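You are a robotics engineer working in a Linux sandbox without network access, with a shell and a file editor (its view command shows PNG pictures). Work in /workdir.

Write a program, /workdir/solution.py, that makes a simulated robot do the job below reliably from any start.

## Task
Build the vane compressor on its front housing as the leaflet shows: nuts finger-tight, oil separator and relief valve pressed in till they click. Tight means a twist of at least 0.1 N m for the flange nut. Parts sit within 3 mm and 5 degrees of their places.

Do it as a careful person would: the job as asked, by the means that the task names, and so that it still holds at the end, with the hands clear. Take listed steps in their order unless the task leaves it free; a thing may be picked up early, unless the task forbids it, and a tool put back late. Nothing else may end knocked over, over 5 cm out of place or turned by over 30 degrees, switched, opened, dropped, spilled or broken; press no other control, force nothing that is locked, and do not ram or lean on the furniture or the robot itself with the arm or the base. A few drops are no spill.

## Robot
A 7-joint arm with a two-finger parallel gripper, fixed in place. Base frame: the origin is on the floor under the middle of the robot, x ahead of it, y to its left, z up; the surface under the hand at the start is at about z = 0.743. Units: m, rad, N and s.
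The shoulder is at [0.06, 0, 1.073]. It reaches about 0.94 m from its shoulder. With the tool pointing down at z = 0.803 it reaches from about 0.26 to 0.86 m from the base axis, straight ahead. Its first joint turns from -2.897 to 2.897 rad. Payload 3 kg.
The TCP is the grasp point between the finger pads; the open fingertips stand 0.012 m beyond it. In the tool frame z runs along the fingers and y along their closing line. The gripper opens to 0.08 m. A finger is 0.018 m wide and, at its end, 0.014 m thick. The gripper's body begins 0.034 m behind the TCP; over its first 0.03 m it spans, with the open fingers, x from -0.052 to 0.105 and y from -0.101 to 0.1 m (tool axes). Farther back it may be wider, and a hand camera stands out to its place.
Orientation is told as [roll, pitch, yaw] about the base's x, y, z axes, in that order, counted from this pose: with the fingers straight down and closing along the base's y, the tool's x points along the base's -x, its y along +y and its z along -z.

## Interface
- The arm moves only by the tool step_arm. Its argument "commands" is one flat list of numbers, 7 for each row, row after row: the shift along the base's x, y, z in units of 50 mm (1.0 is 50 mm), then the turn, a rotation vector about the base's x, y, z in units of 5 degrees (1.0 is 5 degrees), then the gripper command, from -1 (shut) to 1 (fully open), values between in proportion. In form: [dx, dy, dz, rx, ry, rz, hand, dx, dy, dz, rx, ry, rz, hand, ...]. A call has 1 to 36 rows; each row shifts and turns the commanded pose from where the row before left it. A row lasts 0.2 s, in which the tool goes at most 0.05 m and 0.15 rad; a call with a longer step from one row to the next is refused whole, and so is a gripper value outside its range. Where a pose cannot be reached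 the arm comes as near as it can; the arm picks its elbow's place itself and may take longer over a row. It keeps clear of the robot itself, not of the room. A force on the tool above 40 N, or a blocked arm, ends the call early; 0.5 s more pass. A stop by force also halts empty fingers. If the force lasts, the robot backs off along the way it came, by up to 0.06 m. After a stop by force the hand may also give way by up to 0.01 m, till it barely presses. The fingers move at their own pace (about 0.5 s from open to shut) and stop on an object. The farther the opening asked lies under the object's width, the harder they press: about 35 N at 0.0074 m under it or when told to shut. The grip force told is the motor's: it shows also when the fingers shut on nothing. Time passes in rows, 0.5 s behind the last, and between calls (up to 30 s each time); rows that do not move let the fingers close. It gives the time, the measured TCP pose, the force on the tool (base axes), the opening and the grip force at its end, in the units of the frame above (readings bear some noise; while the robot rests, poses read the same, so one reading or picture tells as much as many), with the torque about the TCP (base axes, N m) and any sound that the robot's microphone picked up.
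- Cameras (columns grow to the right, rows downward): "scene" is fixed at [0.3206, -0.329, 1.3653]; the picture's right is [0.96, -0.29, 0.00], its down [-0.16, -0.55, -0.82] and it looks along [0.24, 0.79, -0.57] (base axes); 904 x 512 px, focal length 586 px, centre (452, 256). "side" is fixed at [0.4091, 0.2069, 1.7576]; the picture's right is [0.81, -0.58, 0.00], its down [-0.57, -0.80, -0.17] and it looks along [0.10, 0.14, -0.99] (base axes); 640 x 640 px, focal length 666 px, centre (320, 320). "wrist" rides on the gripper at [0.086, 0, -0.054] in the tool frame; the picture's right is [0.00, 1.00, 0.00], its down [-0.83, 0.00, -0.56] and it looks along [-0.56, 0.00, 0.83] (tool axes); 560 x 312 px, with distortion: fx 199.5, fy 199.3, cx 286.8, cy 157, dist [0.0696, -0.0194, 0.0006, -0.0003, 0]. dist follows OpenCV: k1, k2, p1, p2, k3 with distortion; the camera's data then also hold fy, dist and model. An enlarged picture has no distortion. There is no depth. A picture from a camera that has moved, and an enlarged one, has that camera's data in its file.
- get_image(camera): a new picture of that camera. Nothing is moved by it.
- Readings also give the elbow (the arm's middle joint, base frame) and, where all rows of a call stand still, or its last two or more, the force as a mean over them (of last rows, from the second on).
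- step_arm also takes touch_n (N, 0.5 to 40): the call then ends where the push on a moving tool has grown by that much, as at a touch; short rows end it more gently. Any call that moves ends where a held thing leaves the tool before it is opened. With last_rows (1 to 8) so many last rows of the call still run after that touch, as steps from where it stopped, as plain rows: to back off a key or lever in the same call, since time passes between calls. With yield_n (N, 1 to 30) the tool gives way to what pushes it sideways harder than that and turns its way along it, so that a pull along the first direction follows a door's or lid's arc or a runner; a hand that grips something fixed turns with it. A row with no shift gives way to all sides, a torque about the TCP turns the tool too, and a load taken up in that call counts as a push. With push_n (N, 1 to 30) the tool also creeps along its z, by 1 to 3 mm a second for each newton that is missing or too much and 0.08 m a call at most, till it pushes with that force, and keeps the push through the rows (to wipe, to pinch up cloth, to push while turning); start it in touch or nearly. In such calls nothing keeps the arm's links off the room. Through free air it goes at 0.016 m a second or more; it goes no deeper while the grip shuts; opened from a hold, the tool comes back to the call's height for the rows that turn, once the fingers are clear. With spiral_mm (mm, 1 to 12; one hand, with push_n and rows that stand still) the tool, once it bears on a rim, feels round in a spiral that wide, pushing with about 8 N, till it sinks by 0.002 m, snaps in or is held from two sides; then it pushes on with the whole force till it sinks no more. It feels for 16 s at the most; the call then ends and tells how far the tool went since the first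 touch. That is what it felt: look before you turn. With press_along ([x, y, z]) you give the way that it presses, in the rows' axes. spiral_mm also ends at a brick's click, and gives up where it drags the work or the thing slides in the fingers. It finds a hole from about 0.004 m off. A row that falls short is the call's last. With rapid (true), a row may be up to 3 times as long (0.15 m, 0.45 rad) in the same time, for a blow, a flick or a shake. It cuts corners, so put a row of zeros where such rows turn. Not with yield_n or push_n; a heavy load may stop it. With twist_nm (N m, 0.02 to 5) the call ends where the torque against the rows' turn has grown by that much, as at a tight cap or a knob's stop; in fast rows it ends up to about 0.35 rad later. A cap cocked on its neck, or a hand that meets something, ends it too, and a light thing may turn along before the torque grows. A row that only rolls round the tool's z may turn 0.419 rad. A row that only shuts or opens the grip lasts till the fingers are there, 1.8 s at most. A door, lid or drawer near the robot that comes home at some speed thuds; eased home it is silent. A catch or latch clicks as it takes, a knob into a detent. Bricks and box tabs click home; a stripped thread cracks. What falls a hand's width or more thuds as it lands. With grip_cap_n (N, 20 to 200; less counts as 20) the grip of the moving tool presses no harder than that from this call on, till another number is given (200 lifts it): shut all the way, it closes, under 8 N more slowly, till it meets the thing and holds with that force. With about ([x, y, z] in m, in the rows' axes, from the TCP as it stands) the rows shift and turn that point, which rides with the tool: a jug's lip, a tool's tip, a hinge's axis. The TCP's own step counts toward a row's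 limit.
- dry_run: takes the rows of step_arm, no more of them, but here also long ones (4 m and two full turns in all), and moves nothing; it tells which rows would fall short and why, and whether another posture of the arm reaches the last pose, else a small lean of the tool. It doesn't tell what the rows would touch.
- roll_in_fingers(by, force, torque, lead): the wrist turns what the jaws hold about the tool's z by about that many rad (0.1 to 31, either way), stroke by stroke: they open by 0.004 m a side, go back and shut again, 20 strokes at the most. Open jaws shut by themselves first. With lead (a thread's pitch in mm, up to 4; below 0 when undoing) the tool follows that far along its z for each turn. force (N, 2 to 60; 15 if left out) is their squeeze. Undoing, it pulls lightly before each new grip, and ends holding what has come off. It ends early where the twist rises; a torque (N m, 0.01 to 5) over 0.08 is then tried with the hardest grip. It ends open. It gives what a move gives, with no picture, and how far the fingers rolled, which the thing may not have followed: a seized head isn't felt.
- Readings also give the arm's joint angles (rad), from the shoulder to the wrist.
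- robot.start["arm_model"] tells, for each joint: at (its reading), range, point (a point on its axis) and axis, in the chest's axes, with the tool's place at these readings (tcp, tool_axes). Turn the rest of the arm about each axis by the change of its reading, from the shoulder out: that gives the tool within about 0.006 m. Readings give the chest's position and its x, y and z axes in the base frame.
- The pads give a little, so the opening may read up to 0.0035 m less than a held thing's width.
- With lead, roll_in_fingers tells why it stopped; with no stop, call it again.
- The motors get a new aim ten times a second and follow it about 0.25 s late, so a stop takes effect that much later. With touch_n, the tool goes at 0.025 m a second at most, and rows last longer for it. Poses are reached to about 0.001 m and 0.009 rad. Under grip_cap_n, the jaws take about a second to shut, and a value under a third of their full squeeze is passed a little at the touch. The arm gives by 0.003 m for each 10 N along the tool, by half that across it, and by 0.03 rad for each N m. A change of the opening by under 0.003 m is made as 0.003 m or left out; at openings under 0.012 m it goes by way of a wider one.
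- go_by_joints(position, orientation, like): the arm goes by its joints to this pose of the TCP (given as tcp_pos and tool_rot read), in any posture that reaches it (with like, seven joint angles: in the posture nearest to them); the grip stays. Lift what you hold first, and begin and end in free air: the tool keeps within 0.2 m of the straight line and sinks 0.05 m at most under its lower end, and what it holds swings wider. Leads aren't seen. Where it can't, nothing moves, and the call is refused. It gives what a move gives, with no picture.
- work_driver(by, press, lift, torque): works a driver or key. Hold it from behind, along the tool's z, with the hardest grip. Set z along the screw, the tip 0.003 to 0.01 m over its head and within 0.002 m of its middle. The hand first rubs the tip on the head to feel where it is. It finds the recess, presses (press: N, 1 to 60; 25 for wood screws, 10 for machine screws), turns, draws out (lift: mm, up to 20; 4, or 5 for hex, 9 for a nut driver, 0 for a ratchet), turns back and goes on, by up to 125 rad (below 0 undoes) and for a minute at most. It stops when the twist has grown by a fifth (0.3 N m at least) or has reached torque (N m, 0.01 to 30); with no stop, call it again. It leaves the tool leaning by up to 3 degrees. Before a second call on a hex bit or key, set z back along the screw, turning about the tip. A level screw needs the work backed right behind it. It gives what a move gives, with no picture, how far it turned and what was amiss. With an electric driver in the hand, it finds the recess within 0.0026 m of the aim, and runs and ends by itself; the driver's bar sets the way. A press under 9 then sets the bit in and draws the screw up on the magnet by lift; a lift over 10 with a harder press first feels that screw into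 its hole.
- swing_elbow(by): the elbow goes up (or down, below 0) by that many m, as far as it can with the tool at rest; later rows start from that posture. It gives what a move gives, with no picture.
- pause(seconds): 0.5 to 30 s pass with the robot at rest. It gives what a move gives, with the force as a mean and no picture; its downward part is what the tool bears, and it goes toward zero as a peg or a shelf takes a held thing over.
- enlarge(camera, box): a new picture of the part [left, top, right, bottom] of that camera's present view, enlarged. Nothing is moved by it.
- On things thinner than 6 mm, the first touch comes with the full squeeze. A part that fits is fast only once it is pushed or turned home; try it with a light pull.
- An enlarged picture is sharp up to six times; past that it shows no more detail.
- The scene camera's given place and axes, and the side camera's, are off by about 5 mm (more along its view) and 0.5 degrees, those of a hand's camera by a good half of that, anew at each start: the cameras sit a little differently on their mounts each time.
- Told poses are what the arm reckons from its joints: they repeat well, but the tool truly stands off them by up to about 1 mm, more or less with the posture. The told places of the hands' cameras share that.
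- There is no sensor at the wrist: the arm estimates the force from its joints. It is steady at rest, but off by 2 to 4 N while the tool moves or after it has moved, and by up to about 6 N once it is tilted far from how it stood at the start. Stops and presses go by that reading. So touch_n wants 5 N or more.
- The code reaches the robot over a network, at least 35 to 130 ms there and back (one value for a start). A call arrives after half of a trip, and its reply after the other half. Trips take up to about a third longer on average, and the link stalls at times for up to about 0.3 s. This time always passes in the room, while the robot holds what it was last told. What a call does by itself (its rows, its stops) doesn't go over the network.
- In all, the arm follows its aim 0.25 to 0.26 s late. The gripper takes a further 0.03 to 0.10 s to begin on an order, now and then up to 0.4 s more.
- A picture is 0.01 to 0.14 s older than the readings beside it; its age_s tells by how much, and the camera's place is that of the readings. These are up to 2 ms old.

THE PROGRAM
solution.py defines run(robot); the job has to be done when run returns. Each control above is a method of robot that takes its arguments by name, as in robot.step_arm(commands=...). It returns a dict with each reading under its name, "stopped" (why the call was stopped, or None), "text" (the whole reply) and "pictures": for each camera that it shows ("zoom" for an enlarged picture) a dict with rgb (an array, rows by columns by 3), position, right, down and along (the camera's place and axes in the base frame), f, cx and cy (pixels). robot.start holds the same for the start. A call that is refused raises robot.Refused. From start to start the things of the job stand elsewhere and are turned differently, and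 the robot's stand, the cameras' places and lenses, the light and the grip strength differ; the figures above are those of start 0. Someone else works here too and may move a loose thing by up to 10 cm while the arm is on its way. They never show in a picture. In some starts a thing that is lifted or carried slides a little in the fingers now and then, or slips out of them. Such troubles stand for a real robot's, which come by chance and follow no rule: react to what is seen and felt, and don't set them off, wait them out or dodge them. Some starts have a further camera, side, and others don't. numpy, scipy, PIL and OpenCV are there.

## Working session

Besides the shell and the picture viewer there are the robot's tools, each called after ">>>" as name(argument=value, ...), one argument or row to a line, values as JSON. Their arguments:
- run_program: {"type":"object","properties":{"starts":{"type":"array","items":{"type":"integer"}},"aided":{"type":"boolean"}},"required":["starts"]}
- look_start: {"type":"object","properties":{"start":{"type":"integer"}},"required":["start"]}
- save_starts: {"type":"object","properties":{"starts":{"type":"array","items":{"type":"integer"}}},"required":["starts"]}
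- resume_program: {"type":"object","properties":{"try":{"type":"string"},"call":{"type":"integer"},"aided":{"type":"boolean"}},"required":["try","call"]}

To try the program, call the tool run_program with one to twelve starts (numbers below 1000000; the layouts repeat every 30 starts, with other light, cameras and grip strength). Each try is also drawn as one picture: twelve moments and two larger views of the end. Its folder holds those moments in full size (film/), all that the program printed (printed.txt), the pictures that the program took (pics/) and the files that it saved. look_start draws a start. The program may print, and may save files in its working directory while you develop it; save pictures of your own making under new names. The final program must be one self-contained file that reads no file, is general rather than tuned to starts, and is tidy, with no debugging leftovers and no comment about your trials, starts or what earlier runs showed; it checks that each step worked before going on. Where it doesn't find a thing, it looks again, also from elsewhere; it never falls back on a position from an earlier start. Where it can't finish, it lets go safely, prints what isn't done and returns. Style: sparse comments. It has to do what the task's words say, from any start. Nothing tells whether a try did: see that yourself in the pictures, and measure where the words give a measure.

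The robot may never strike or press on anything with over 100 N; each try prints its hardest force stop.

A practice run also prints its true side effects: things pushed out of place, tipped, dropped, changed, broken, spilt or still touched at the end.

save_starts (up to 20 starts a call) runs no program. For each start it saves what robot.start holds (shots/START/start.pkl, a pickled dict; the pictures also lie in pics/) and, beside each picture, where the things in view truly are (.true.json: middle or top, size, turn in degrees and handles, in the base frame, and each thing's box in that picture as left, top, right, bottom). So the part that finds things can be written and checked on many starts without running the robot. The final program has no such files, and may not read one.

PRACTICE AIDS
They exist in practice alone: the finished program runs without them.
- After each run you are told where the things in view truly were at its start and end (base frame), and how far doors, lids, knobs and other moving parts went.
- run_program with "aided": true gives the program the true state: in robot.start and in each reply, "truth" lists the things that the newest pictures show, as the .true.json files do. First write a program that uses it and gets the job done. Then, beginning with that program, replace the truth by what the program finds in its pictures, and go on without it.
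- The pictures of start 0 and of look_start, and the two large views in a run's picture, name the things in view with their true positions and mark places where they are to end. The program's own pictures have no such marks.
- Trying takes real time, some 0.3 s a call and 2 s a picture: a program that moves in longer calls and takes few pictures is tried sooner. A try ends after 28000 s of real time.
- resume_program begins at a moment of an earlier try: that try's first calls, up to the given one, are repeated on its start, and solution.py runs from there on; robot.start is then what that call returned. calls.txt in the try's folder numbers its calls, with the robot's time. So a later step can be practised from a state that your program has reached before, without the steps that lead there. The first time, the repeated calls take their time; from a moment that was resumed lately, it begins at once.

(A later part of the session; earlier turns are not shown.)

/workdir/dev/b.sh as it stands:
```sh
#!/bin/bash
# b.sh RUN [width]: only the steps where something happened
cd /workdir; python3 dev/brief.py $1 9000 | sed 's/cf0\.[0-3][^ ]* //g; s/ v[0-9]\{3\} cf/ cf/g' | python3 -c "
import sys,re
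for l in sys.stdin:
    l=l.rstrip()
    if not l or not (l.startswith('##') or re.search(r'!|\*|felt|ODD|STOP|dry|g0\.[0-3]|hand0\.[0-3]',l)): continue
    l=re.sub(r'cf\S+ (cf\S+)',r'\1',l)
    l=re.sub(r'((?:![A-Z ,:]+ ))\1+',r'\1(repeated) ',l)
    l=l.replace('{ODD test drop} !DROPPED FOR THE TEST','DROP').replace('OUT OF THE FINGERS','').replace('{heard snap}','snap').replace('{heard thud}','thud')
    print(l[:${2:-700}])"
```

>>> run_program(
  starts=[42,43,44,66],
)

```text
start 42: the program ran to its end; ended at 1271 s after 759 calls; force stops 0; side effects: none; picture: runs/034_start42/film.png
truly, at the start (base frame, m): needle bearing middle [0.457, 0.376, 0.756], turned -12.0 degrees; needle bearing middle [0.575, 0.662, 0.756], turned 179.0 degrees; oval cylinder middle [0.266, 0.688, 0.768], turned 34.0 degrees; slotted rotor middle [0.529, 0.284, 0.8], turned -10.0 degrees; vane middle [0.631, 0.412, 0.773], turned 66.0 degrees; vane middle [0.655, 0.401, 0.773], turned 66.0 degrees; vane middle [0.678, 0.391, 0.773], turned 66.0 degrees; vane middle [0.702, 0.38, 0.773], turned 66.0 degrees; vane middle [0.726, 0.37, 0.773], turned 66.0 degrees; valve sleeve middle [0.42, 0.458, 0.768], turned -64.0 degrees; valve sleeve middle [0.399, 0.583, 0.768], turned 90.0 degrees; end plate middle [0.426, 0.767, 0.761], turned -45.0 degrees; flange nut middle [0.36, 0.566, 0.757], turned 54.0 degrees; flange nut middle [0.377, 0.676, 0.757], turned -20.0 degrees; flange nut middle [0.502, 0.465, 0.757], turned 16.0 degrees; flange nut middle [0.418, 0.417, 0.757], turned 49.0 degrees
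truly, at the end (base frame, m): needle bearing middle [0.525, 0.571, 0.869], turned 153.0 degrees; oval cylinder middle [0.525, 0.571, 0.83], turned -40.0 degrees; slotted rotor middle [0.526, 0.571, 0.824], turned 35.0 degrees; vane middle [0.534, 0.587, 0.83], turned 35.0 degrees; vane middle [0.543, 0.568, 0.83], turned -37.0 degrees; vane middle [0.528, 0.554, 0.83], turned -108.0 degrees; vane middle [0.513, 0.585, 0.83], turned 107.0 degrees; vane middle [0.509, 0.564, 0.83], turned -180.0 degrees; valve sleeve middle [0.551, 0.602, 0.83], turned -102.0 degrees; valve sleeve middle [0.5, 0.541, 0.83], turned 89.0 degrees; end plate middle [0.525, 0.571, 0.863], turned -40.0 degrees; flange nut middle [0.529, 0.612, 0.873], turned 70.0 degrees; flange nut middle [0.565, 0.582, 0.873], turned 11.0 degrees; flange nut middle [0.484, 0.571, 0.873], turned 11.0 degrees; flange nut middle [0.532, 0.531, 0.873], turned 70.0 degrees; oil separator middle [0.547, 0.597, 0.879], turned 50.0 degrees

start 43: the program ran to its end; ended at 1202 s after 682 calls; force stops 1, the hardest at 44 N; side effects: none; picture: runs/034_start43/film.png
truly, at the start (base frame, m): needle bearing middle [0.44, 0.357, 0.738], turned -146.0 degrees; needle bearing middle [0.767, 0.367, 0.738], turned -61.0 degrees; oval cylinder middle [0.595, 0.315, 0.75], turned -101.0 degrees; slotted rotor middle [0.458, 0.037, 0.782], turned 151.0 degrees; vane middle [0.595, -0.016, 0.755], turned 3.0 degrees; vane middle [0.597, -0.042, 0.755], turned 3.0 degrees; vane middle [0.598, -0.068, 0.755], turned 3.0 degrees; vane middle [0.599, -0.094, 0.755], turned 3.0 degrees; vane middle [0.601, -0.12, 0.755], turned 3.0 degrees; valve sleeve middle [0.801, -0.074, 0.75],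 turned 35.0 degrees; valve sleeve middle [0.696, 0.018, 0.75], turned -68.0 degrees; end plate middle [0.438, 0.213, 0.743], turned -20.0 degrees; flange nut middle [0.537, 0.202, 0.739], turned 59.0 degrees; flange nut middle [0.579, 0.135, 0.739], turned -91.0 degrees; flange nut middle [0.522, 0.073, 0.739], turned -95.0 degrees; flange nut middle [0.578, 0.051, 0.739], turned -88.0 degrees
truly, at the end (base frame, m): needle bearing middle [0.671, 0.131, 0.85], turned -136.0 degrees; needle bearing middle [0.67, 0.131, 0.784], turned 92.0 degrees; oval cylinder middle [0.67, 0.131, 0.812], turned -87.0 degrees; slotted rotor middle [0.671, 0.131, 0.806], turned 132.0 degrees; vane middle [0.688, 0.135, 0.812], turned -12.0 degrees; vane middle [0.68, 0.116, 0.812], turned -84.0 degrees; vane middle [0.659, 0.117, 0.812], turned -154.0 degrees; vane middle [0.654, 0.137, 0.812], turned 132.0 degrees; vane middle [0.671, 0.149, 0.812], turned 60.0 degrees; valve sleeve middle [0.71, 0.133, 0.812], turned 157.0 degrees; valve sleeve middle [0.631, 0.13, 0.812], turned -72.0 degrees; end plate middle [0.67, 0.131, 0.845], turned -87.0 degrees; flange nut middle [0.702, 0.156, 0.855], turned 81.0 degrees; flange nut middle [0.645, 0.098, 0.855], turned -38.0 degrees; flange nut middle [0.642, 0.161, 0.855], turned -99.0 degrees; flange nut middle [0.704, 0.109, 0.855], turned -98.0 degrees

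start 44: the program ran to its end; ended at 1136 s after 669 calls; force stops 0; side effects: none; picture: runs/034_start44/film.png
truly, at the start (base frame, m): needle bearing middle [0.7, 0.077, 0.755], turned 42.0 degrees; needle bearing middle [0.508, 0.065, 0.755], turned -70.0 degrees; oval cylinder middle [0.416, -0.13, 0.767], turned -116.0 degrees; slotted rotor middle [0.54, -0.355, 0.799], turned 134.0 degrees; vane middle [0.634, -0.225, 0.772], turned 1.0 degrees; vane middle [0.635, -0.251, 0.772], turned 1.0 degrees; vane middle [0.635, -0.277, 0.772], turned 1.0 degrees; vane middle [0.636, -0.303, 0.772], turned 1.0 degrees; vane middle [0.637, -0.329, 0.772], turned 1.0 degrees; valve sleeve middle [0.73, -0.38, 0.767], turned -97.0 degrees; valve sleeve middle [0.6, 0.019, 0.767], turned -136.0 degrees; end plate middle [0.696, 0.189, 0.76], turned -62.0 degrees; flange nut middle [0.673, 0.028, 0.756], turned -107.0 degrees; flange nut middle [0.552, -0.059, 0.756], turned 178.0 degrees; flange nut middle [0.518, -0.035, 0.756], turned -81.0 degrees; flange nut middle [0.515, -0.178, 0.756], turned -75.0 degrees
truly, at the end (base frame, m): needle bearing middle [0.664, -0.085, 0.801], turned 37.0 degrees; needle bearing middle [0.664, -0.086, 0.867], turned -59.0 degrees; oval cylinder middle [0.664, -0.085, 0.829], turned -92.0 degrees; slotted rotor middle [0.664, -0.085, 0.823], turned 125.0 degrees; vane middle [0.682, -0.083, 0.829], turned -18.0 degrees; vane middle [0.672, -0.102, 0.829], turned -91.0 degrees; vane middle [0.651, -0.098, 0.829], turned -163.0 degrees; vane middle [0.648, -0.076, 0.829], turned 126.0 degrees; vane middle [0.667, -0.067, 0.829], turned 53.0 degrees; valve sleeve middle [0.624, -0.084, 0.829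], turned -98.0 degrees; valve sleeve middle [0.704, -0.086, 0.829], turned -158.0 degrees; end plate middle [0.664, -0.086, 0.862], turned -92.0 degrees; flange nut middle [0.636, -0.116, 0.872], turned -162.0 degrees; flange nut middle [0.698, -0.062, 0.872], turned -161.0 degrees; flange nut middle [0.696, -0.109, 0.872], turned -40.0 degrees; flange nut middle [0.638, -0.053, 0.872], turned -40.0 degrees

start 66: the program ran to its end; ended at 1162 s after 660 calls; force stops 0; side effects: none; picture: runs/034_start66/film.png
truly, at the start (base frame, m): needle bearing middle [0.505, 0.083, 0.749], turned -80.0 degrees; needle bearing middle [0.781, -0.015, 0.749], turned -75.0 degrees; oval cylinder middle [0.511, 0.186, 0.761], turned -13.0 degrees; slotted rotor middle [0.403, -0.055, 0.793], turned 126.0 degrees; vane middle [0.526, -0.154, 0.766], turned -19.0 degrees; vane middle [0.517, -0.178, 0.766], turned -19.0 degrees; vane middle [0.509, -0.203, 0.766], turned -19.0 degrees; vane middle [0.5, -0.227, 0.766], turned -19.0 degrees; vane middle [0.492, -0.252, 0.766], turned -19.0 degrees; valve sleeve middle [0.705, -0.269, 0.761], turned 148.0 degrees; valve sleeve middle [0.617, -0.105, 0.761], turned 134.0 degrees; end plate middle [0.684, 0.106, 0.754], turned -103.0 degrees; flange nut middle [0.494, -0.033, 0.75], turned -86.0 degrees; flange nut middle [0.592, 0.08, 0.75], turned 28.0 degrees; flange nut middle [0.56, 0.005, 0.75], turned -82.0 degrees; flange nut middle [0.564, -0.106, 0.75], turned -134.0 degrees
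truly, at the end (base frame, m): needle bearing middle [0.659, -0.035, 0.861], turned -79.0 degrees; needle bearing middle [0.659, -0.034, 0.795], turned -50.0 degrees; oval cylinder middle [0.658, -0.034, 0.823], turned -103.0 degrees; slotted rotor middle [0.659, -0.034, 0.817], turned 115.0 degrees; vane middle [0.677, -0.035, 0.823], turned -29.0 degrees; vane middle [0.663, -0.052, 0.823], turned -101.0 degrees; vane middle [0.643, -0.044, 0.823], turned -172.0 degrees; vane middle [0.644, -0.023, 0.823], turned 115.0 degrees; valve sleeve middle [0.697, -0.043, 0.823], turned 149.0 degrees; valve sleeve middle [0.62, -0.025, 0.823], turned 162.0 degrees; end plate middle [0.658, -0.035, 0.856], turned -103.0 degrees; flange nut middle [0.696, -0.019, 0.866], turned -55.0 degrees; flange nut middle [0.64, 0.002, 0.866], turned 65.0 degrees; flange nut middle [0.685, -0.065, 0.866], turned -55.0 degrees; flange nut middle [0.625, -0.059, 0.866], turned -174.0 degrees; oil separator middle [0.691, -0.042, 0.871], turned -119.0 degrees
```

```bash
cd /workdir && dev/b.sh 034 600
```

```text
## 034_start42
0 bearing @132s#79: {drag [-49.24 -8.67 -0. ] 80 (-67.4,103.5,-31.4) yaw -90.1 tilt 16.0 0.97} {on top [ 0.57 0.24 -2.58] [ 0.8 -0.5 4.1]} {dragged [-42.13 24.44 -2.48] [ 4.4 -2.3 3. ] None} !THE NEEDLE BEARING LAY WHERE THE FINGERS CANNOT TAKE IT cf0.79(-69.8,92.7,-62.0)t0.0 {drag [-24.9 2.19 -0. ] 80 (-114.6,78.2,-27.8) yaw 109.3 tilt 18.2 0.46} {on top [ 1.79 1.11 -2.94] [ 1.9 -0.6 3.4]} {dragged [-15.61 18.91 -2.84] [ 4.4 -0.8 3.4] None} !THE NEEDLE BEARING LAY WHERE THE FINGERS CANNOT TAKE IT cf0.79(-94.8,95.3,-62.0)t0.0 plan2.14*Spot/lean20 chk0.63 v007 in-0.6/0.0 cf0.73(-150.7,-270.4,-6
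8 sleeve @636s#359: plan0.62 chk0.83 v039 in15.7/15.0 g0.32/0.0
9 sleeve @662s#375: plan0.4 chk0.81 v042 in15.3/15.0 g0.39/0.0
10 plate @687s#392: plan1.98/lean30 chk0.15 v045 !THE END PLATE IS NO LONGER WHERE IT WAS cf0.82(-220.2,83.6,-62.0)t0.0 plan2.05/lean30 chk0.7 v049 in26.1/26.0 g0.77/0.0
17 separator @1578s#715: plan1.36/lean30 chk0.8 v080 in1.2/8.0 eased6.3 g0.7/0.0 snap pr0.1 g0.78/0.0 !THE COMPRESSOR IS BUILT. {END 1706s} {ODD peak MB 511 cpu 146}
## 034_start43
8 sleeve @487s#285: plan0.48 chk0.76 v029 in15.6/15.0 g0.27/0.0
15 nut @1004s#486: plan1.16*Spot/lean20 chk0.8 v051 in-0.2/0.0 cf0.77(-101.2,-189.1,-62.0)t0.0 plan0.48 chk0.01 v056 !THE FLANGE NUT IS NO LONGER WHERE IT WAS v057 {ODD unwinding [-1.724, 0.822, 2.363, 2.573, -0.576, 1.269, 0.567]} cf0.7(-40.1,-110.1,-62.0)t0.0 plan0.57 chk0.78 v060 in-0.5/1.5 turn-2.0/13.6 g0.55/0.0 g0.58/0.0 turn-5.2/12.9 g0.55/0.0 g0.57/0.0 turn-5.2/13.3 g0.57/0.0 g0.59/0.0 turn-5.2/13.1 g0.6/0.0 g0.59/0.0 turn-5.2/13.3 g0.55/0.0
16 valve @1289s#610: plan0.45 chk0.69 v071 hand0.70(1.7,0.1,-0.5)0.4deg in0.7/8.0 eased0.7 in0.9/8.0 eased0.9 !STOPPED IN ROW 2: IT SANK AND BEARS AGAIN, OR IS HELD FROM TWO SIDES; THE COMMANDED POSE IS NOW THE MEASURED O felt3.8 snap g0.64/0.0 pr-0.0 g0.65/0.0
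17 separator @1525s#652: plan0.2 chk0.75 v076 in6.6/8.0 g0.7/0.0 snap pr-0.1 g0.73/0.0 !THE COMPRESSOR IS BUILT. {END 1620s} {ODD peak MB 497 cpu 103}
## 034_start44
8 sleeve @469s#282: plan0.43 chk0.72 v027 in16.3/15.0 g0.31/0.0
15 nut @1035s#490: plan0.72*Spot/lean10 chk0.79 v049 in0.0/0.0 cf0.72(-224.9,-170.0,-62.0)t0.0 plan0.48 chk0.78 v054 thud !THE FLANGE NUT SLIPPED  cf0.73(-286.6,-170.1,-62.0)t0.0 plan0.49 chk0.8 v058 in-0.2/1.5 turn-2.0/13.8 g0.55/0.0 g0.53/0.0 turn-5.2/13.1 g0.53/0.0 g0.54/0.0 turn-5.2/13.1 g0.54/0.0 g0.51/0.0 turn-5.2/13.1 g0.54/0.0 g0.53/0.0 turn-5.2/13.3 g0.56/0.0
17 separator @1461s#638: plan0.21 chk0.72 v073 in6.6/8.0 snap g0.72/0.0 pr0.2 g0.69/0.0 !THE COMPRESSOR IS BUILT. {END 1571s} {ODD peak MB 499 cpu 107}
## 034_start66
8 sleeve @488s#271: plan1.54/lean20 chk0.72/1.1mm v028 !THE FINGERS MET SOMETHING ABOVE THE VALVE SLEEVE plan0.32 chk0.56 v029 in16.3/15.0 g0.44/0.0
9 sleeve @548s#302: plan1.27/lean20 chk0.72 v032 !THE FINGERS MET SOMETHING ABOVE THE VALVE SLEEVE plan1.44/lean30 chk0.69 v033 in15.5/15.0 g0.42/0.0
17 separator @1455s#630: plan0.21 chk0.7 v067 hand0.45(-0.0,-0.1,-0.1)0.0deg in7.2/8.0 snap g0.62/0.0 pr0.1 g0.61/0.0 !THE COMPRESSOR IS BUILT. {END 1549s} {ODD peak MB 495 cpu 110}
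```

```bash
cd /workdir && cat src/h_job.py
```

```text
# ---------------------------------------------------------------- job

# Each step: part, host, place in the host's frame, mouth, depths and guide (see Seat).
STEPS = (
    [(BEARING, HOUSING, shift(z=-15.5), 15.5, (2.5, 1.7), HOUSING),
     (CYLINDER, HOUSING, shift(), STUD_TOP, (STUD_TOP, 45), HOUSING),
     (ROTOR, HOUSING, shift(z=-38), 40, (40, 30), CYLINDER)]
    + [(VANE, ROTOR, spin(k * SLOT_PITCH) @ shift(18, 8, 38), 39.5, (24, 15, 7), ROTOR) for k in range(2, 7)]
    + [(SLEEVE, CYLINDER, shift(*p), 40, (22, 15, 9), CYLINDER) for p in SLEEVE_HOLES]
    + [(PLATE, HOUSING, shift(z=40), 26, (26, 18), CYLINDER),
       (BEARING, PLATE, shift(z=10), 15.5, (2.5, 1.7), PLATE)]
    + [(NUT, HOUSING, shift(*STUDS[k][:2], 54), STUD_TOP - 54, (1.5, 0), PLATE) for k in (0, 2, 1, 3)]
    + [(VALVE, PLATE, shift(*VALVE_PORT, 6), 8, (8, 2.2), PLATE),
       (SEPARATOR, PLATE, shift(*SEPARATOR_PORT, 6), 8, (8, 4), PLATE)])
SNAP_FITS = (VALVE, SEPARATOR)
ATTEMPTS = 30
HANDY_LIES = (100, 60, -40)
HOVER = 12
FLUSH = 1.8
PRESS_FORCE = 31
FREE_THREAD = 36.3
SHAFT_GRIP = FINGERTIP + 88
NUT_GRIP = FINGERTIP + 13.3
STROKE, STROKE_END = 240 * DEG, -1.75


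class Builder:
    def __init__(self, robot):
        self.bench = Bench()
        self.arm = Arm(robot, self.bench)
        self.survey = Survey(self.arm, self.bench)
        self.planner = Planner(self.arm, self.bench)
        self.done = self.detours = 0
        self.width = 0.0
        self.last_seen = {}

    def build(self):
        self.survey.take_stock()
        checkpoint(self)  #DBG
        fitted = {HOUSING: self.survey.housing}
        fitted.update({t.shape: t for t in self.bench.things if not t.loose})  #DBG
        seated = {step[0]: [] for step in STEPS}
        for shape, host, local, mouth, depths, guide in STEPS:
            if any(local is step[2] for step in STEPS[:self.done]): continue  #DBG
            note('=====', shape.name, self.done, self.arm.reading['t'])  #DBG
            seat = Seat(shape, fitted[host], local, mouth, depths, fitted[guide])
            fitted[shape] = self.install(seat)
            seated[shape].append((seat, fitted[shape]))
            if shape is VANE:
                self.index_rotor(fitted[ROTOR], [vane for _, vane in seated[VANE]])
            if shape is NUT and len(seated[NUT]) == len(STUDS):
                # Each nut slackens the earlier ones a little, so all get a second turn.
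                for seat, nut in seated[NUT]:
                    nut.slack = True
                    self.install(seat, nut)
            self.done += 1
            after_step(self)  #DBG

    def install(self, seat, part=None):
        arm, target, self.detours = self.arm, seat, 0
        for _ in range(ATTEMPTS):
            try:
                if not part:
                    target = target if arm.held else self.fetch(seat)
                    part = self.deliver(target, seat)
                if part and self.finish(part, seat):
                    part.loose = False
                    return part
                if part and part.loose:
                    part = None
            except Slipped as trouble:
                print(trouble)
                lost, part = arm.held or part, None
                where = apply(arm.load_pose, lost.shape.middle) if arm.held else lost.centre
                if arm.held and norm((where - seat.pose[:3, 3])[:2]) < 6:
                    part, lost.pose = lost, seat.pose
                else:
                    self.miss(lost, where)
                arm.held = None
            except (Setback, arm.robot.Refused) as trouble:
                print(trouble)
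        raise Unfinished(f'the {seat.shape.name} could not be fitted')

    def miss(self, part, where):
        self.bench.things.remove(part)
        self.last_seen[part.shape] = where

    def handiest(self, spots, part):
        """Spots for a part, those with room round them and within easy reach first."""
        obstacles = np.vstack([self.bench.clutter] + [apply(pose, shape.feelers) for shape, pose in self.bench.others(part)])
        crowded = np.maximum(135 - cKDTree(obstacles[:, :2]).query(spots[:, :2])[0], 0)
        remote = abs(norm(spots[:, :2], axis=1) - 520)
        return spots[np.argsort(0.1 * crowded ** 2 + 2 * remote + 0.3 * norm(spots - part.centre, axis=1))]

    def free_spot(self, part):
        spots = lattice(np.arange(-250, 151, 25), np.arange(-270, -89, 20), [-FACE_HEIGHT])
        return self.handiest(apply(self.survey.housing.pose, spots), part)[0]

    def rests(self, part):
        """Places where a part can be set down to be taken anew."""
        tray = self.survey.tray
        for place in RACKED[VANE] if part.shape is VANE else ():
            if all(norm((t.centre - apply(tray.pose, place))[:2]) > 10 for t in self.bench.things if t is not part):
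                yield Seat(VANE, tray, shift(*place), TRAY_TOP - place[2], (11, 7))
        yield Spot(part.shape, self.free_spot(part), HANDY_LIES[self.detours % len(HANDY_LIES)] * DEG)

    def ways_out(self, part):
        """Shifts that bring a part to where it can be taken, the shortest first."""
        for length in (25, 45, 70, 100, 135):
            goals = self.handiest(part.centre + [polar(length, k * 15 * DEG) for k in range(24)], part)
            yield from (way for way in goals - part.centre if self.planner.can_take(part, way))

    def drag_out(self, part):
        """Draws a part out of a tight or far corner with a fingertip; False if there is no room for that."""
        arm = self.arm
        for way in itertools.islice(self.ways_out(part), 6):
            for stroke in (way, way / 2, way / 4):
                plan = self.planner.drag(part, stroke) if norm(stroke) > 10 else None
                if plan:
                    tool, gap = plan
                    note('drag', stroke @ self.survey.housing.pose[:3, :3], gap, desc(inv(self.survey.housing.pose) @ tool @ DOWN), round(strain(tool), 2))  #DBG
                    arm.travel(shift(z=25) @ tool, gap)
                    self.miss(part, part.centre + stroke)
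                    arm.move(shift(z=-6) @ tool, 2.5, touch_n=7)
                    arm.move(shift(z=arm.pose[2, 3] - tool[2, 3] - 2.5) @ tool)
                    note('  on top', (arm.pose - tool)[:3, 3], arm.force)  #DBG
                    arm.nudge(stroke, 4, touch_n=18)
                    note('  dragged', (arm.pose - tool)[:3, 3], arm.force, arm.reading['stopped'])  #DBG
                    arm.nudge(30 * EZ, 8)
                    return True
        return False

    def choose_plan(self, seat):
        """The easiest way to fill a seat: straight from where a part lies, else by way of a rest."""
        parts = sorted(self.bench.loose(seat.shape), key=lambda p: p.setbacks)
        parts = [p for p in parts if norm((p.centre - seat.pose[:3, 3])[:2]) < 12] or parts
        if seat.shape is BEARING:
            # One behind the housing goes first, before the compressor grows in front of it.
            parts = [min(parts, key=lambda p: (p.setbacks // 4, norm(p.centre - self.survey.on_table(0, 110))))]
        ways = itertools.chain(((0, part, seat) for part in parts),
                               ((3, part, rest) for part in parts for rest in self.rests(part)))
        cheapest, best = np.inf, None
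        for detour, part, place in ways:
            extra = detour + part.setbacks
            plan = self.planner.plan(part, place) if extra + 1.7 < cheapest else None
            if plan and plan.cost + extra < cheapest:
                cheapest, best = plan.cost + extra, plan
        if not best:
            parts[0].setbacks += 4
            if not self.drag_out(parts[0]) and len(self.bench.loose(seat.shape)) == 1:
                self.miss(parts[0], parts[0].centre)
            raise Setback(f'the {seat.shape.name} lay where the fingers cannot take it')
        return best

    def fetch(self, seat):
        """Takes up a part for the seat; returns the place to which this grasp can bring it."""
        arm, shape = self.arm, seat.shape
        lacking = len(self.bench.loose(shape)) < sum(step[0] is shape for step in STEPS[self.done:])
        if lacking and shape in self.last_seen and self.survey.search_near(shape, self.last_seen[shape]):
            del self.last_seen[shape]
        if not self.bench.loose(shape) and not self.survey.search_everywhere(shape):
            raise Unfinished(f'no {shape.name} is in sight')
        plan = self.choose_plan(seat)
        part = plan.part
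        part.setbacks += 1
        self.planner.thwarted.append(plan.tool)
        note('plan', round(plan.cost, 2), type(plan.seat).__name__, plan.seat is seat, 'part', desc(inv(self.survey.housing.pose) @ part.pose), 'grasp', desc(plan.grasp.pose @ DOWN), plan.opening, 'lean', round(tilt(plan.tool @ DOWN) / DEG), 'strain', round(strain(plan.tool), 2))  #DBG
        local = inv(part.pose) @ plan.tool
        top = apply(part.pose, shape.feelers)[:, 2].max()
        arm.travel(shift(z=top + 12 - FINGER.lowest(plan.tool)) @ plan.tool, plan.opening)
        self.recheck(part)
        tool = part.pose @ local
        if norm(between(plan.tool, tool)) > 0.25 or self.planner.crowding(tool, plan.opening, part) == np.inf:
            raise Setback(f'the {shape.name} has moved')
        if arm.follow(glide(arm.aim, placed(tool, [*tool[:2, 3], arm.aim[2, 3]]), 10)) or arm.move(tool, 5, touch_n=9):
            if arm.pose[2, 3] > tool[2, 3] + 2:
                self.survey.review(part.centre)
                raise Setback(f'the fingers met something above the {shape.name}')
        else:
            arm.settle(tool, tolerance=0.8, tries=2)
        arm.grip(0)
        note('  gripped', round(arm.gap, 1), arm.reading['grasp_force'], arm.force)  #DBG
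        if abs(arm.gap + 1 - plan.grasp.width) > 2:
            if part.setbacks > 1 and arm.gap < 2:
                self.miss(part, part.centre)
            arm.grip(plan.opening)
            raise Setback(f'the grip on the {shape.name} failed')
        self.planner.thwarted.clear()
        error = inv(tool) @ arm.pose
        arm.grasp = plan.grasp.pose @ shift(error[0, 3], 0, error[2, 3]) @ turn(EY * error[0, 2])
        arm.held, arm.held_gap, arm.clicks, self.width = part, arm.gap, 0, plan.grasp.width
        arm.nudge(20 * EZ, 8)
        return plan.seat

    def recheck(self, part):
        """Measures a part afresh just before it is taken."""
        shape, screens = part.shape, self.bench.others(part)
        view = self.arm.look(part.centre, shape.radius + 8)
        sight = spin(heading(part.centre - view.eye))
        poses = [refine(shape, part.pose, [view], slack, sight, screens) for slack in (RESTING, SIDEWAYS)]
        stances = headings(shape, placed(part.pose, EZ * part.pose[2, 3]), shape.fold if tilt(part.pose) < 0.05 else 1)
        fits = [(match(shape, p, [view], screens), p) for p in poses]
        fits += detect(shape, view, stances, part.centre, 10, screens=screens)
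        score, pose = max(fits, key=lambda f: f[0] - 0.03 * norm(apply(f[1], shape.middle) - part.centre))
        pose = nearest_twin(shape, pose, part.pose)
        note('  recheck', round(score, 2), (pose - part.pose)[:3, 3], round(between(part.pose, pose)[2] / DEG, 1)); show(view, [(shape, pose)], screens, f'recheck {score:.2f}')  #DBG
        if score < 0.4:
            self.miss(part, part.centre)
            raise Setback(f'the {shape.name} is no longer where it was')
        part.pose = pose

    def deliver(self, target, seat):
        """Brings the held part to the target, or else to a rest; returns it if it is now on its seat."""
        arm, part = self.arm, self.arm.held
        for place in itertools.chain([target], self.rests(part)):
            for attempt in range(3):
                goal, opening = self.line_up(place)
                if goal is None:
                    break
                if self.lead_in(place, goal, attempt):
                    if place is seat:
                        self.fasten(part, seat)
                    self.let_go(opening)
                    if isinstance(place, Spot):
                        self.detours += 1
                        self.miss(part, place.point)
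                    elif place is not seat:
                        part.pose = place.pose
                    return part if place is seat else None
        self.set_down()
        return None

    def set_down(self):
        """Lowers the held part onto a free spot, however it sits in the fingers, and lets go."""
        arm, part = self.arm, self.arm.held
        spot = self.free_spot(part)
        with suppress(Setback):
            arm.travel(tool_pose(spot + 130 * EZ, heading(spot)))
        with suppress(Setback):
            arm.move(placed(arm.aim, [*arm.aim[:2, 3], spot[2]]), 4, touch_n=7)
        self.let_go(self.width + 10)
        self.miss(part, part.centre)

    def line_up(self, place):
        """Holds the part over a place and measures both; returns where to let it go and the opening for that."""
        arm, part = self.arm, self.arm.held
        drift, measured = np.zeros(3), False
        for _ in range(4):
            _, tool, opening = self.planner.release_pose(part, arm.grasp, self.width, place)
            if tool is None:
                break
            goal = tool @ inv(arm.grasp)
            over = shift(z=place.depth(goal) + HOVER) @ tool
            if measured and norm(over[:3, 3] - arm.aim[:3, 3]) < 6 and norm(between(over, arm.aim)) < 0.07:
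                return shift(*drift) @ goal, opening
            arm.travel(over)
            view = arm.look(apply(arm.load_pose, part.shape.middle) - 15 * EZ, max(part.shape.radius + 15, 45))
            if part.shape is not VANE:
                self.measure_grasp(view)
            measured = True
            if place.guide:
                drift = self.drift(place.guide, view, arm.load_pose, part)
            show(view, [(part.shape, arm.load_pose)] + ([(place.guide.shape, shift(*drift) @ place.guide.pose)] if place.guide else []), self.bench.others(part, place.guide), 'hover')  #DBG
        return None, None

    def measure_grasp(self, view):
        """Finds how the part sits in the fingers: as it was taken or slid down, else also shifted and turned."""
        arm, shape, pose = self.arm, self.arm.held.shape, self.arm.load_pose
        screens = self.bench.others(arm.held)
        frame = spin(heading(arm.pose[:3, 1]) - np.pi / 2)
        large = shape.size > 60
        sliding = np.array([1e-3, 1, 5, 1e-5, 1e-5, 0.2 if large else 1e-5])
        free = sliding + [3, 0, 0, 0.1 * large, 0.2, 0]

        def fit(starts, slack):
            fits = [refine(shape, p, [view], slack, frame, screens) for p in starts]
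            return best_of((evidence(shape, p, [view], screens)[0], p) for p in fits)

        score, seen = fit([shift(z=-z) @ pose for z in (0, 3.5, 7, 10.5)], sliding)
        note('  in hand', round(score, 2), (apply(seen, shape.middle) - apply(pose, shape.middle)) @ frame[:3, :3])  #DBG
        for swings in ([0], np.arange(-45, 46, 7.5) * DEG):
            other, turned = fit([about(apply(arm.pose, 5 * EZ), frame[:3, 1] * a) @ seen for a in swings], free)
            clear = other > score + 0.1 and (score < 0.5 or norm(between(seen, turned)) > 4 * DEG)
            if clear or large and len(swings) == 1:
                score, seen = other, turned
            if score > 0.5:
                break
        d = (apply(seen, shape.middle) - apply(pose, shape.middle)) @ frame[:3, :3]  #DBG
        if score < 0.5 or norm(d) > 1.2 or norm(between(pose, seen)) > 1.5 * DEG: note('  grasp now', f'{score:.2f}({d[0]:.1f},{d[1]:.1f},{d[2]:.1f}){norm(between(pose, seen)) / DEG:.1f}deg')  #DBG
        if score > 0.35:
            arm.grasp = inv(seen) @ arm.pose

    def drift(self, guide, view, pose, part):
        """How far the guide seems shifted in this view, with the part at this pose in front of it."""
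        screens = self.bench.others(guide, part) + [(part.shape, pose)]
        slack = RESTING if view.pose[2, 2] < -0.45 else SIDEWAYS * [1, 1, 1, 1, 1, 1e-5]
        seen = refine(guide.shape, guide.pose, [view], slack, spin(heading(view.pose[:3, 2])), screens)
        if guide.shape is ROTOR and match(ROTOR, seen, [view], screens) < 0.6:
            fits = [refine(ROTOR, guide.pose @ spin(a * DEG), [view], screens=screens) for a in range(-32, 33, 8)]
            seen = best_of((match(ROTOR, p, [view], screens), p) for p in fits)[1]
        drift = seen[:3, 3] - guide.pose[:3, 3]
        note('  drift', guide.shape.name, np.array(evidence(guide.shape, seen, [view], screens)), drift, round(between(guide.pose, seen)[2] / DEG, 1), 'yaw', round(heading(-self.arm.pose[:3, 0]) / DEG))  #DBG
        if norm(drift) > 3.5 or match(guide.shape, seen, [view], screens) < 0.3:
            return np.zeros(3)
        if guide.shape is ROTOR:
            guide.pose = placed(seen, guide.pose[:3, 3])
        return drift

    def lead_in(self, place, goal, attempt):
        """Lowers the part by feel; True once it is far enough in to be let go."""
        arm, shape = self.arm, self.arm.held.shape
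        depth, tool = place.depth(goal), goal @ arm.grasp
        foot = apply(inv(tool), apply(goal, shape.middle) - EZ * shape.middle[2])
        arm.settle(shift(z=depth + 3) @ tool, foot)
        heights = np.r_[np.arange(depth + 2, depth - 6, -1.2), np.arange(depth - 6, 0, -3)]
        arm.follow([shift(z=h) @ tool for h in (*heights[heights > 0], 0, -0.7)], touch_n=8)
        note('  led in', round(place.depth(arm.load_pose), 1), 'of', round(depth, 1), bool(arm.reading['stopped']), arm.force, (apply(arm.pose, foot) - apply(tool, foot))[:2])  #DBG
        enough = min(place.depths[-1], depth) - (2.5 if shape is NUT and attempt else 1)
        if place.depth(arm.load_pose) < enough and place.guide:
            arm.press(9)
            note('  eased in', round(place.depth(arm.load_pose), 1))  #DBG
        if place.depth(arm.load_pose) < enough and attempt and place.guide:
            arm.feel_in()
            note('  felt in', round(place.depth(arm.load_pose), 1), (apply(arm.pose, foot) - apply(tool, foot)) @ tool[:3, :3])  #DBG
        return place.depth(arm.load_pose) > enough

    def fasten(self, part, seat):
        arm = self.arm
        if part.shape in SNAP_FITS:
            arm.press(22)
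        elif part.shape is BEARING:
            arm.press(10)
        elif part.shape is NUT:
            self.run_down(part, seat, FREE_THREAD)

    def let_go(self, opening):
        arm = self.arm
        if arm.held:
            arm.held.pose, arm.held = arm.load_pose, None
        for _ in range(3):
            with suppress(Blocked):
                arm.grip(opening)
                arm.nudge(30 * EZ, 10)
                return

    def index_rotor(self, rotor, vanes):
        """Turns the rotor on by one slot.

        The oval's narrow side pushes the newest vane right in, and the next slot comes clear of the studs.
        """
        arm, axis = self.arm, rotor.pose[:3, 3]
        goal = heading(self.survey.housing.pose[:3, 0]) - len(vanes) * SLOT_PITCH
        for _ in range(4):
            angle = wrap(heading(rotor.pose[:3, 0]) - goal)
            if abs(angle) < 3 * DEG:
                return
            _, azimuth, twist = posture(arm.aim)
            tool = tool_pose(axis + SHAFT_GRIP * EZ, azimuth + np.clip(twist, 0, 2.5))
            with suppress(Setback):
                arm.travel(shift(z=24) @ tool, 28)
                arm.move(tool, 5, touch_n=9)
                arm.grip(0)
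                if abs(arm.gap - 15.5) < 1.5:
                    with suppress(Blocked):
                        arm.roll(angle, 0)
                    note('  indexed', round(angle / DEG), arm.gap, arm.force, arm.reading['moment'], arm.reading['stopped'])  #DBG
                    for thing in (rotor, *vanes):
                        thing.pose = about(axis, between(tool, arm.pose) * EZ) @ thing.pose
            self.let_go(28)
        raise Unfinished('the rotor does not turn')

    def run_down(self, nut, seat, free_turn):
        """Turns the gripped nut, at last in short steps, till it resists so that its corners pry the jaws apart.

        That takes the full squeeze times the width of a flat, over 0.2 N m.
        """
        arm = self.arm
        flats = np.clip(arm.gap, 11.5, 12.5)
        for _ in range(60):
            room = posture(arm.aim)[2] - STROKE_END
            if room < 0.25:
                arm.roll(-STROKE, 20)
                room += STROKE
                if abs(arm.aim[2, 3] - seat.pose[2, 3] - NUT_GRIP) > 0.3:
                    arm.move(placed(arm.aim, [*arm.aim[:2, 3], seat.pose[2, 3] + NUT_GRIP]), 3)
            angle = np.clip(free_turn, 0.25, room)
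            free_turn -= angle
            arm.roll(angle, 0)
            if free_turn < 0 or abs(arm.gap - flats) > 0.7: note('  turned', round(free_turn, 1), round(arm.gap, 1), arm.force, arm.reading['moment'][2], round(arm.pose[2, 3] - seat.pose[2, 3] - FINGERTIP, 1))  #DBG
            if abs(arm.gap - flats) > 0.7:
                nut.slack = arm.gap < flats
                return

    def tighten(self, nut, seat, height):
        arm = self.arm
        point = [*nut.pose[:2, 3], seat.pose[2, 3] + NUT_GRIP]
        tools = [tool_pose(point, heading(nut.pose[:3, 0]) + k * 60 * DEG) for k in range(6)]
        tool = min(tools, key=lambda t: abs(posture(t)[2] - 0.3))
        arm.travel(shift(z=height + 12) @ tool, 20)
        arm.move(tool, 5, touch_n=8)
        arm.grip(0)
        self.run_down(nut, seat, (height - 1) * FREE_THREAD / seat.mouth)
        arm.grip(20)
        arm.nudge(30 * EZ, 10)

    def finish(self, part, seat):
        """Sees the part home on its seat; False if it will not go."""
        # A black vane in its black slot is easier to feel than to see.
        height = FLUSH if part.shape is VANE else self.gauge(part, seat)
        for _ in range(3):
            if height < FLUSH and not part.slack:
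                break
            if part.shape is NUT:
                self.tighten(part, seat, height)
                height = self.gauge(part, seat)
            else:
                height = self.press_home(part, seat)
                part.slack = part.shape in SNAP_FITS and not self.arm.clicks and height > 0.7
                self.gauge(part, seat, height)
        return height < FLUSH and not part.slack

    def gauge(self, part, seat, felt=None):
        """Looks for the part on its seat; returns how far it stands proud. If in doubt, it is felt for first."""
        shape, screens = part.shape, self.bench.others(part)
        top = apply(seat.pose, EZ * shape.high[2])
        for view in itertools.islice(self.survey.watch(top, max(shape.radius, 45), [part]), 3):
            drift = self.drift(seat.guide, view, seat.pose, part)
            home = shift(*drift) @ seat.pose
            starts = [home @ spin(a) for a in np.arange(0, 1.2, 0.2)] if shape.fold > 2 else [home]
            fits = [refine(shape, p, [view], screens=screens, spread=1) for p in starts]
            score, pose = best_of((match(shape, p, [view], screens) * (norm((p - home)[:2, 3]) < 2.6), p) for p in fits)
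            note('  gauge', np.array(evidence(shape, pose, [view], screens)), desc(inv(home) @ pose))  #DBG
            rising, cocked = np.array([[1e-3, 1e-3, 5, 1e-5, 1e-5, 1], [1, 1, 1, 0.1, 0.1, 1]])
            fits = [refine(shape, shift(z=h) @ placed(pose, home[:3, 3]), [view], rising, screens=screens)
                    for h in (np.arange(2.5, seat.mouth + 2, 3) if felt is None else [felt]) if score < 0.6 and h > FLUSH]
            fits = [refine(shape, p, [view], slack, screens=screens, spread=spread)
                    for p in fits for slack, spread in ((RESTING, 0.5), (cocked, 1.5))]
            fits = [p for p in fits if p[2, 3] > home[2, 3] + FLUSH and norm((p - home)[:2, 3]) < 2.6]
            note('     raised', [(round(float(p[2, 3] - home[2, 3]), 1), round(float(match(shape, p, [view], screens)), 2)) for p in fits])  #DBG
            score, pose = best_of([(score, pose)] + [(match(shape, p, [view], screens) - 0.05, p) for p in fits])
            show(view, [(shape, pose)], screens, f'gauge {score:.2f} {pose[2, 3] - home[2, 3]:.1f}')  #DBG
            note('  gauged', round(score, 2), round(pose[2, 3] - home[2, 3], 1) + 0)  #DBG
            if score > (0.25 if shape is SLEEVE else 0.35):
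                part.pose = nearest_twin(shape, shift(*-drift) @ pose, seat.pose)
                return pose[2, 3] - home[2, 3]
        if felt is None and shape is not NUT:
            return seat.mouth
        raise Slipped(f'the {shape.name} is not on its seat')

    def press_home(self, part, seat):
        """Presses on the part with the fingertips; returns how far it still stands proud."""
        arm, shape = self.arm, part.shape
        gap = 16 if shape in (BEARING, PLATE) else 0
        spots = {CYLINDER: [(42, 0), (-42, 0)], VANE: [(3, 0), (3, 3)]}.get(shape, [(0, 0)])
        tools = [(0, tool_pose(apply(seat.pose, [*spot, shape.high[2] + FINGERTIP + 1]), yaw))
                 for spot in spots for yaw in heading(seat.pose[:3, 0]) + np.arange(24) * 15 * DEG]
        tool = self.planner.easiest(tools, [(0, gap)], part)[1]
        if tool is None:
            raise Setback(f'the fingers cannot get at the top of the {shape.name}')
        arm.travel(shift(z=seat.mouth - seat.depth(part.pose) + 6) @ tool, gap)
        arm.move(tool, 5, touch_n=7)
        height = arm.pose[2, 3] - tool[2, 3] + 1
        if shape is BEARING or shape in SNAP_FITS:
            height = arm.press(PRESS_FORCE)[2, 3] - tool[2, 3] + 1
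        elif height > FLUSH:
            height = arm.press(12)[2, 3] - tool[2, 3] + 1
        note('  pressed to', round(height, 1))  #DBG
        arm.nudge(25 * EZ, 10)
        return height

    def withdraw(self):
        if self.arm.held:
            self.set_down()
        self.arm.park()


def run(robot):
    builder = Builder(robot)
    try:
        builder.build()
    except (Setback, Unfinished, robot.Refused) as trouble:
        print(f'Stopped: {trouble}')
    with suppress(Setback, robot.Refused):
        builder.withdraw()
    left = [step[0].name for step in STEPS[builder.done:]]
    print('Not fitted: ' + ', '.join(left) if left else 'The compressor is built.')
```

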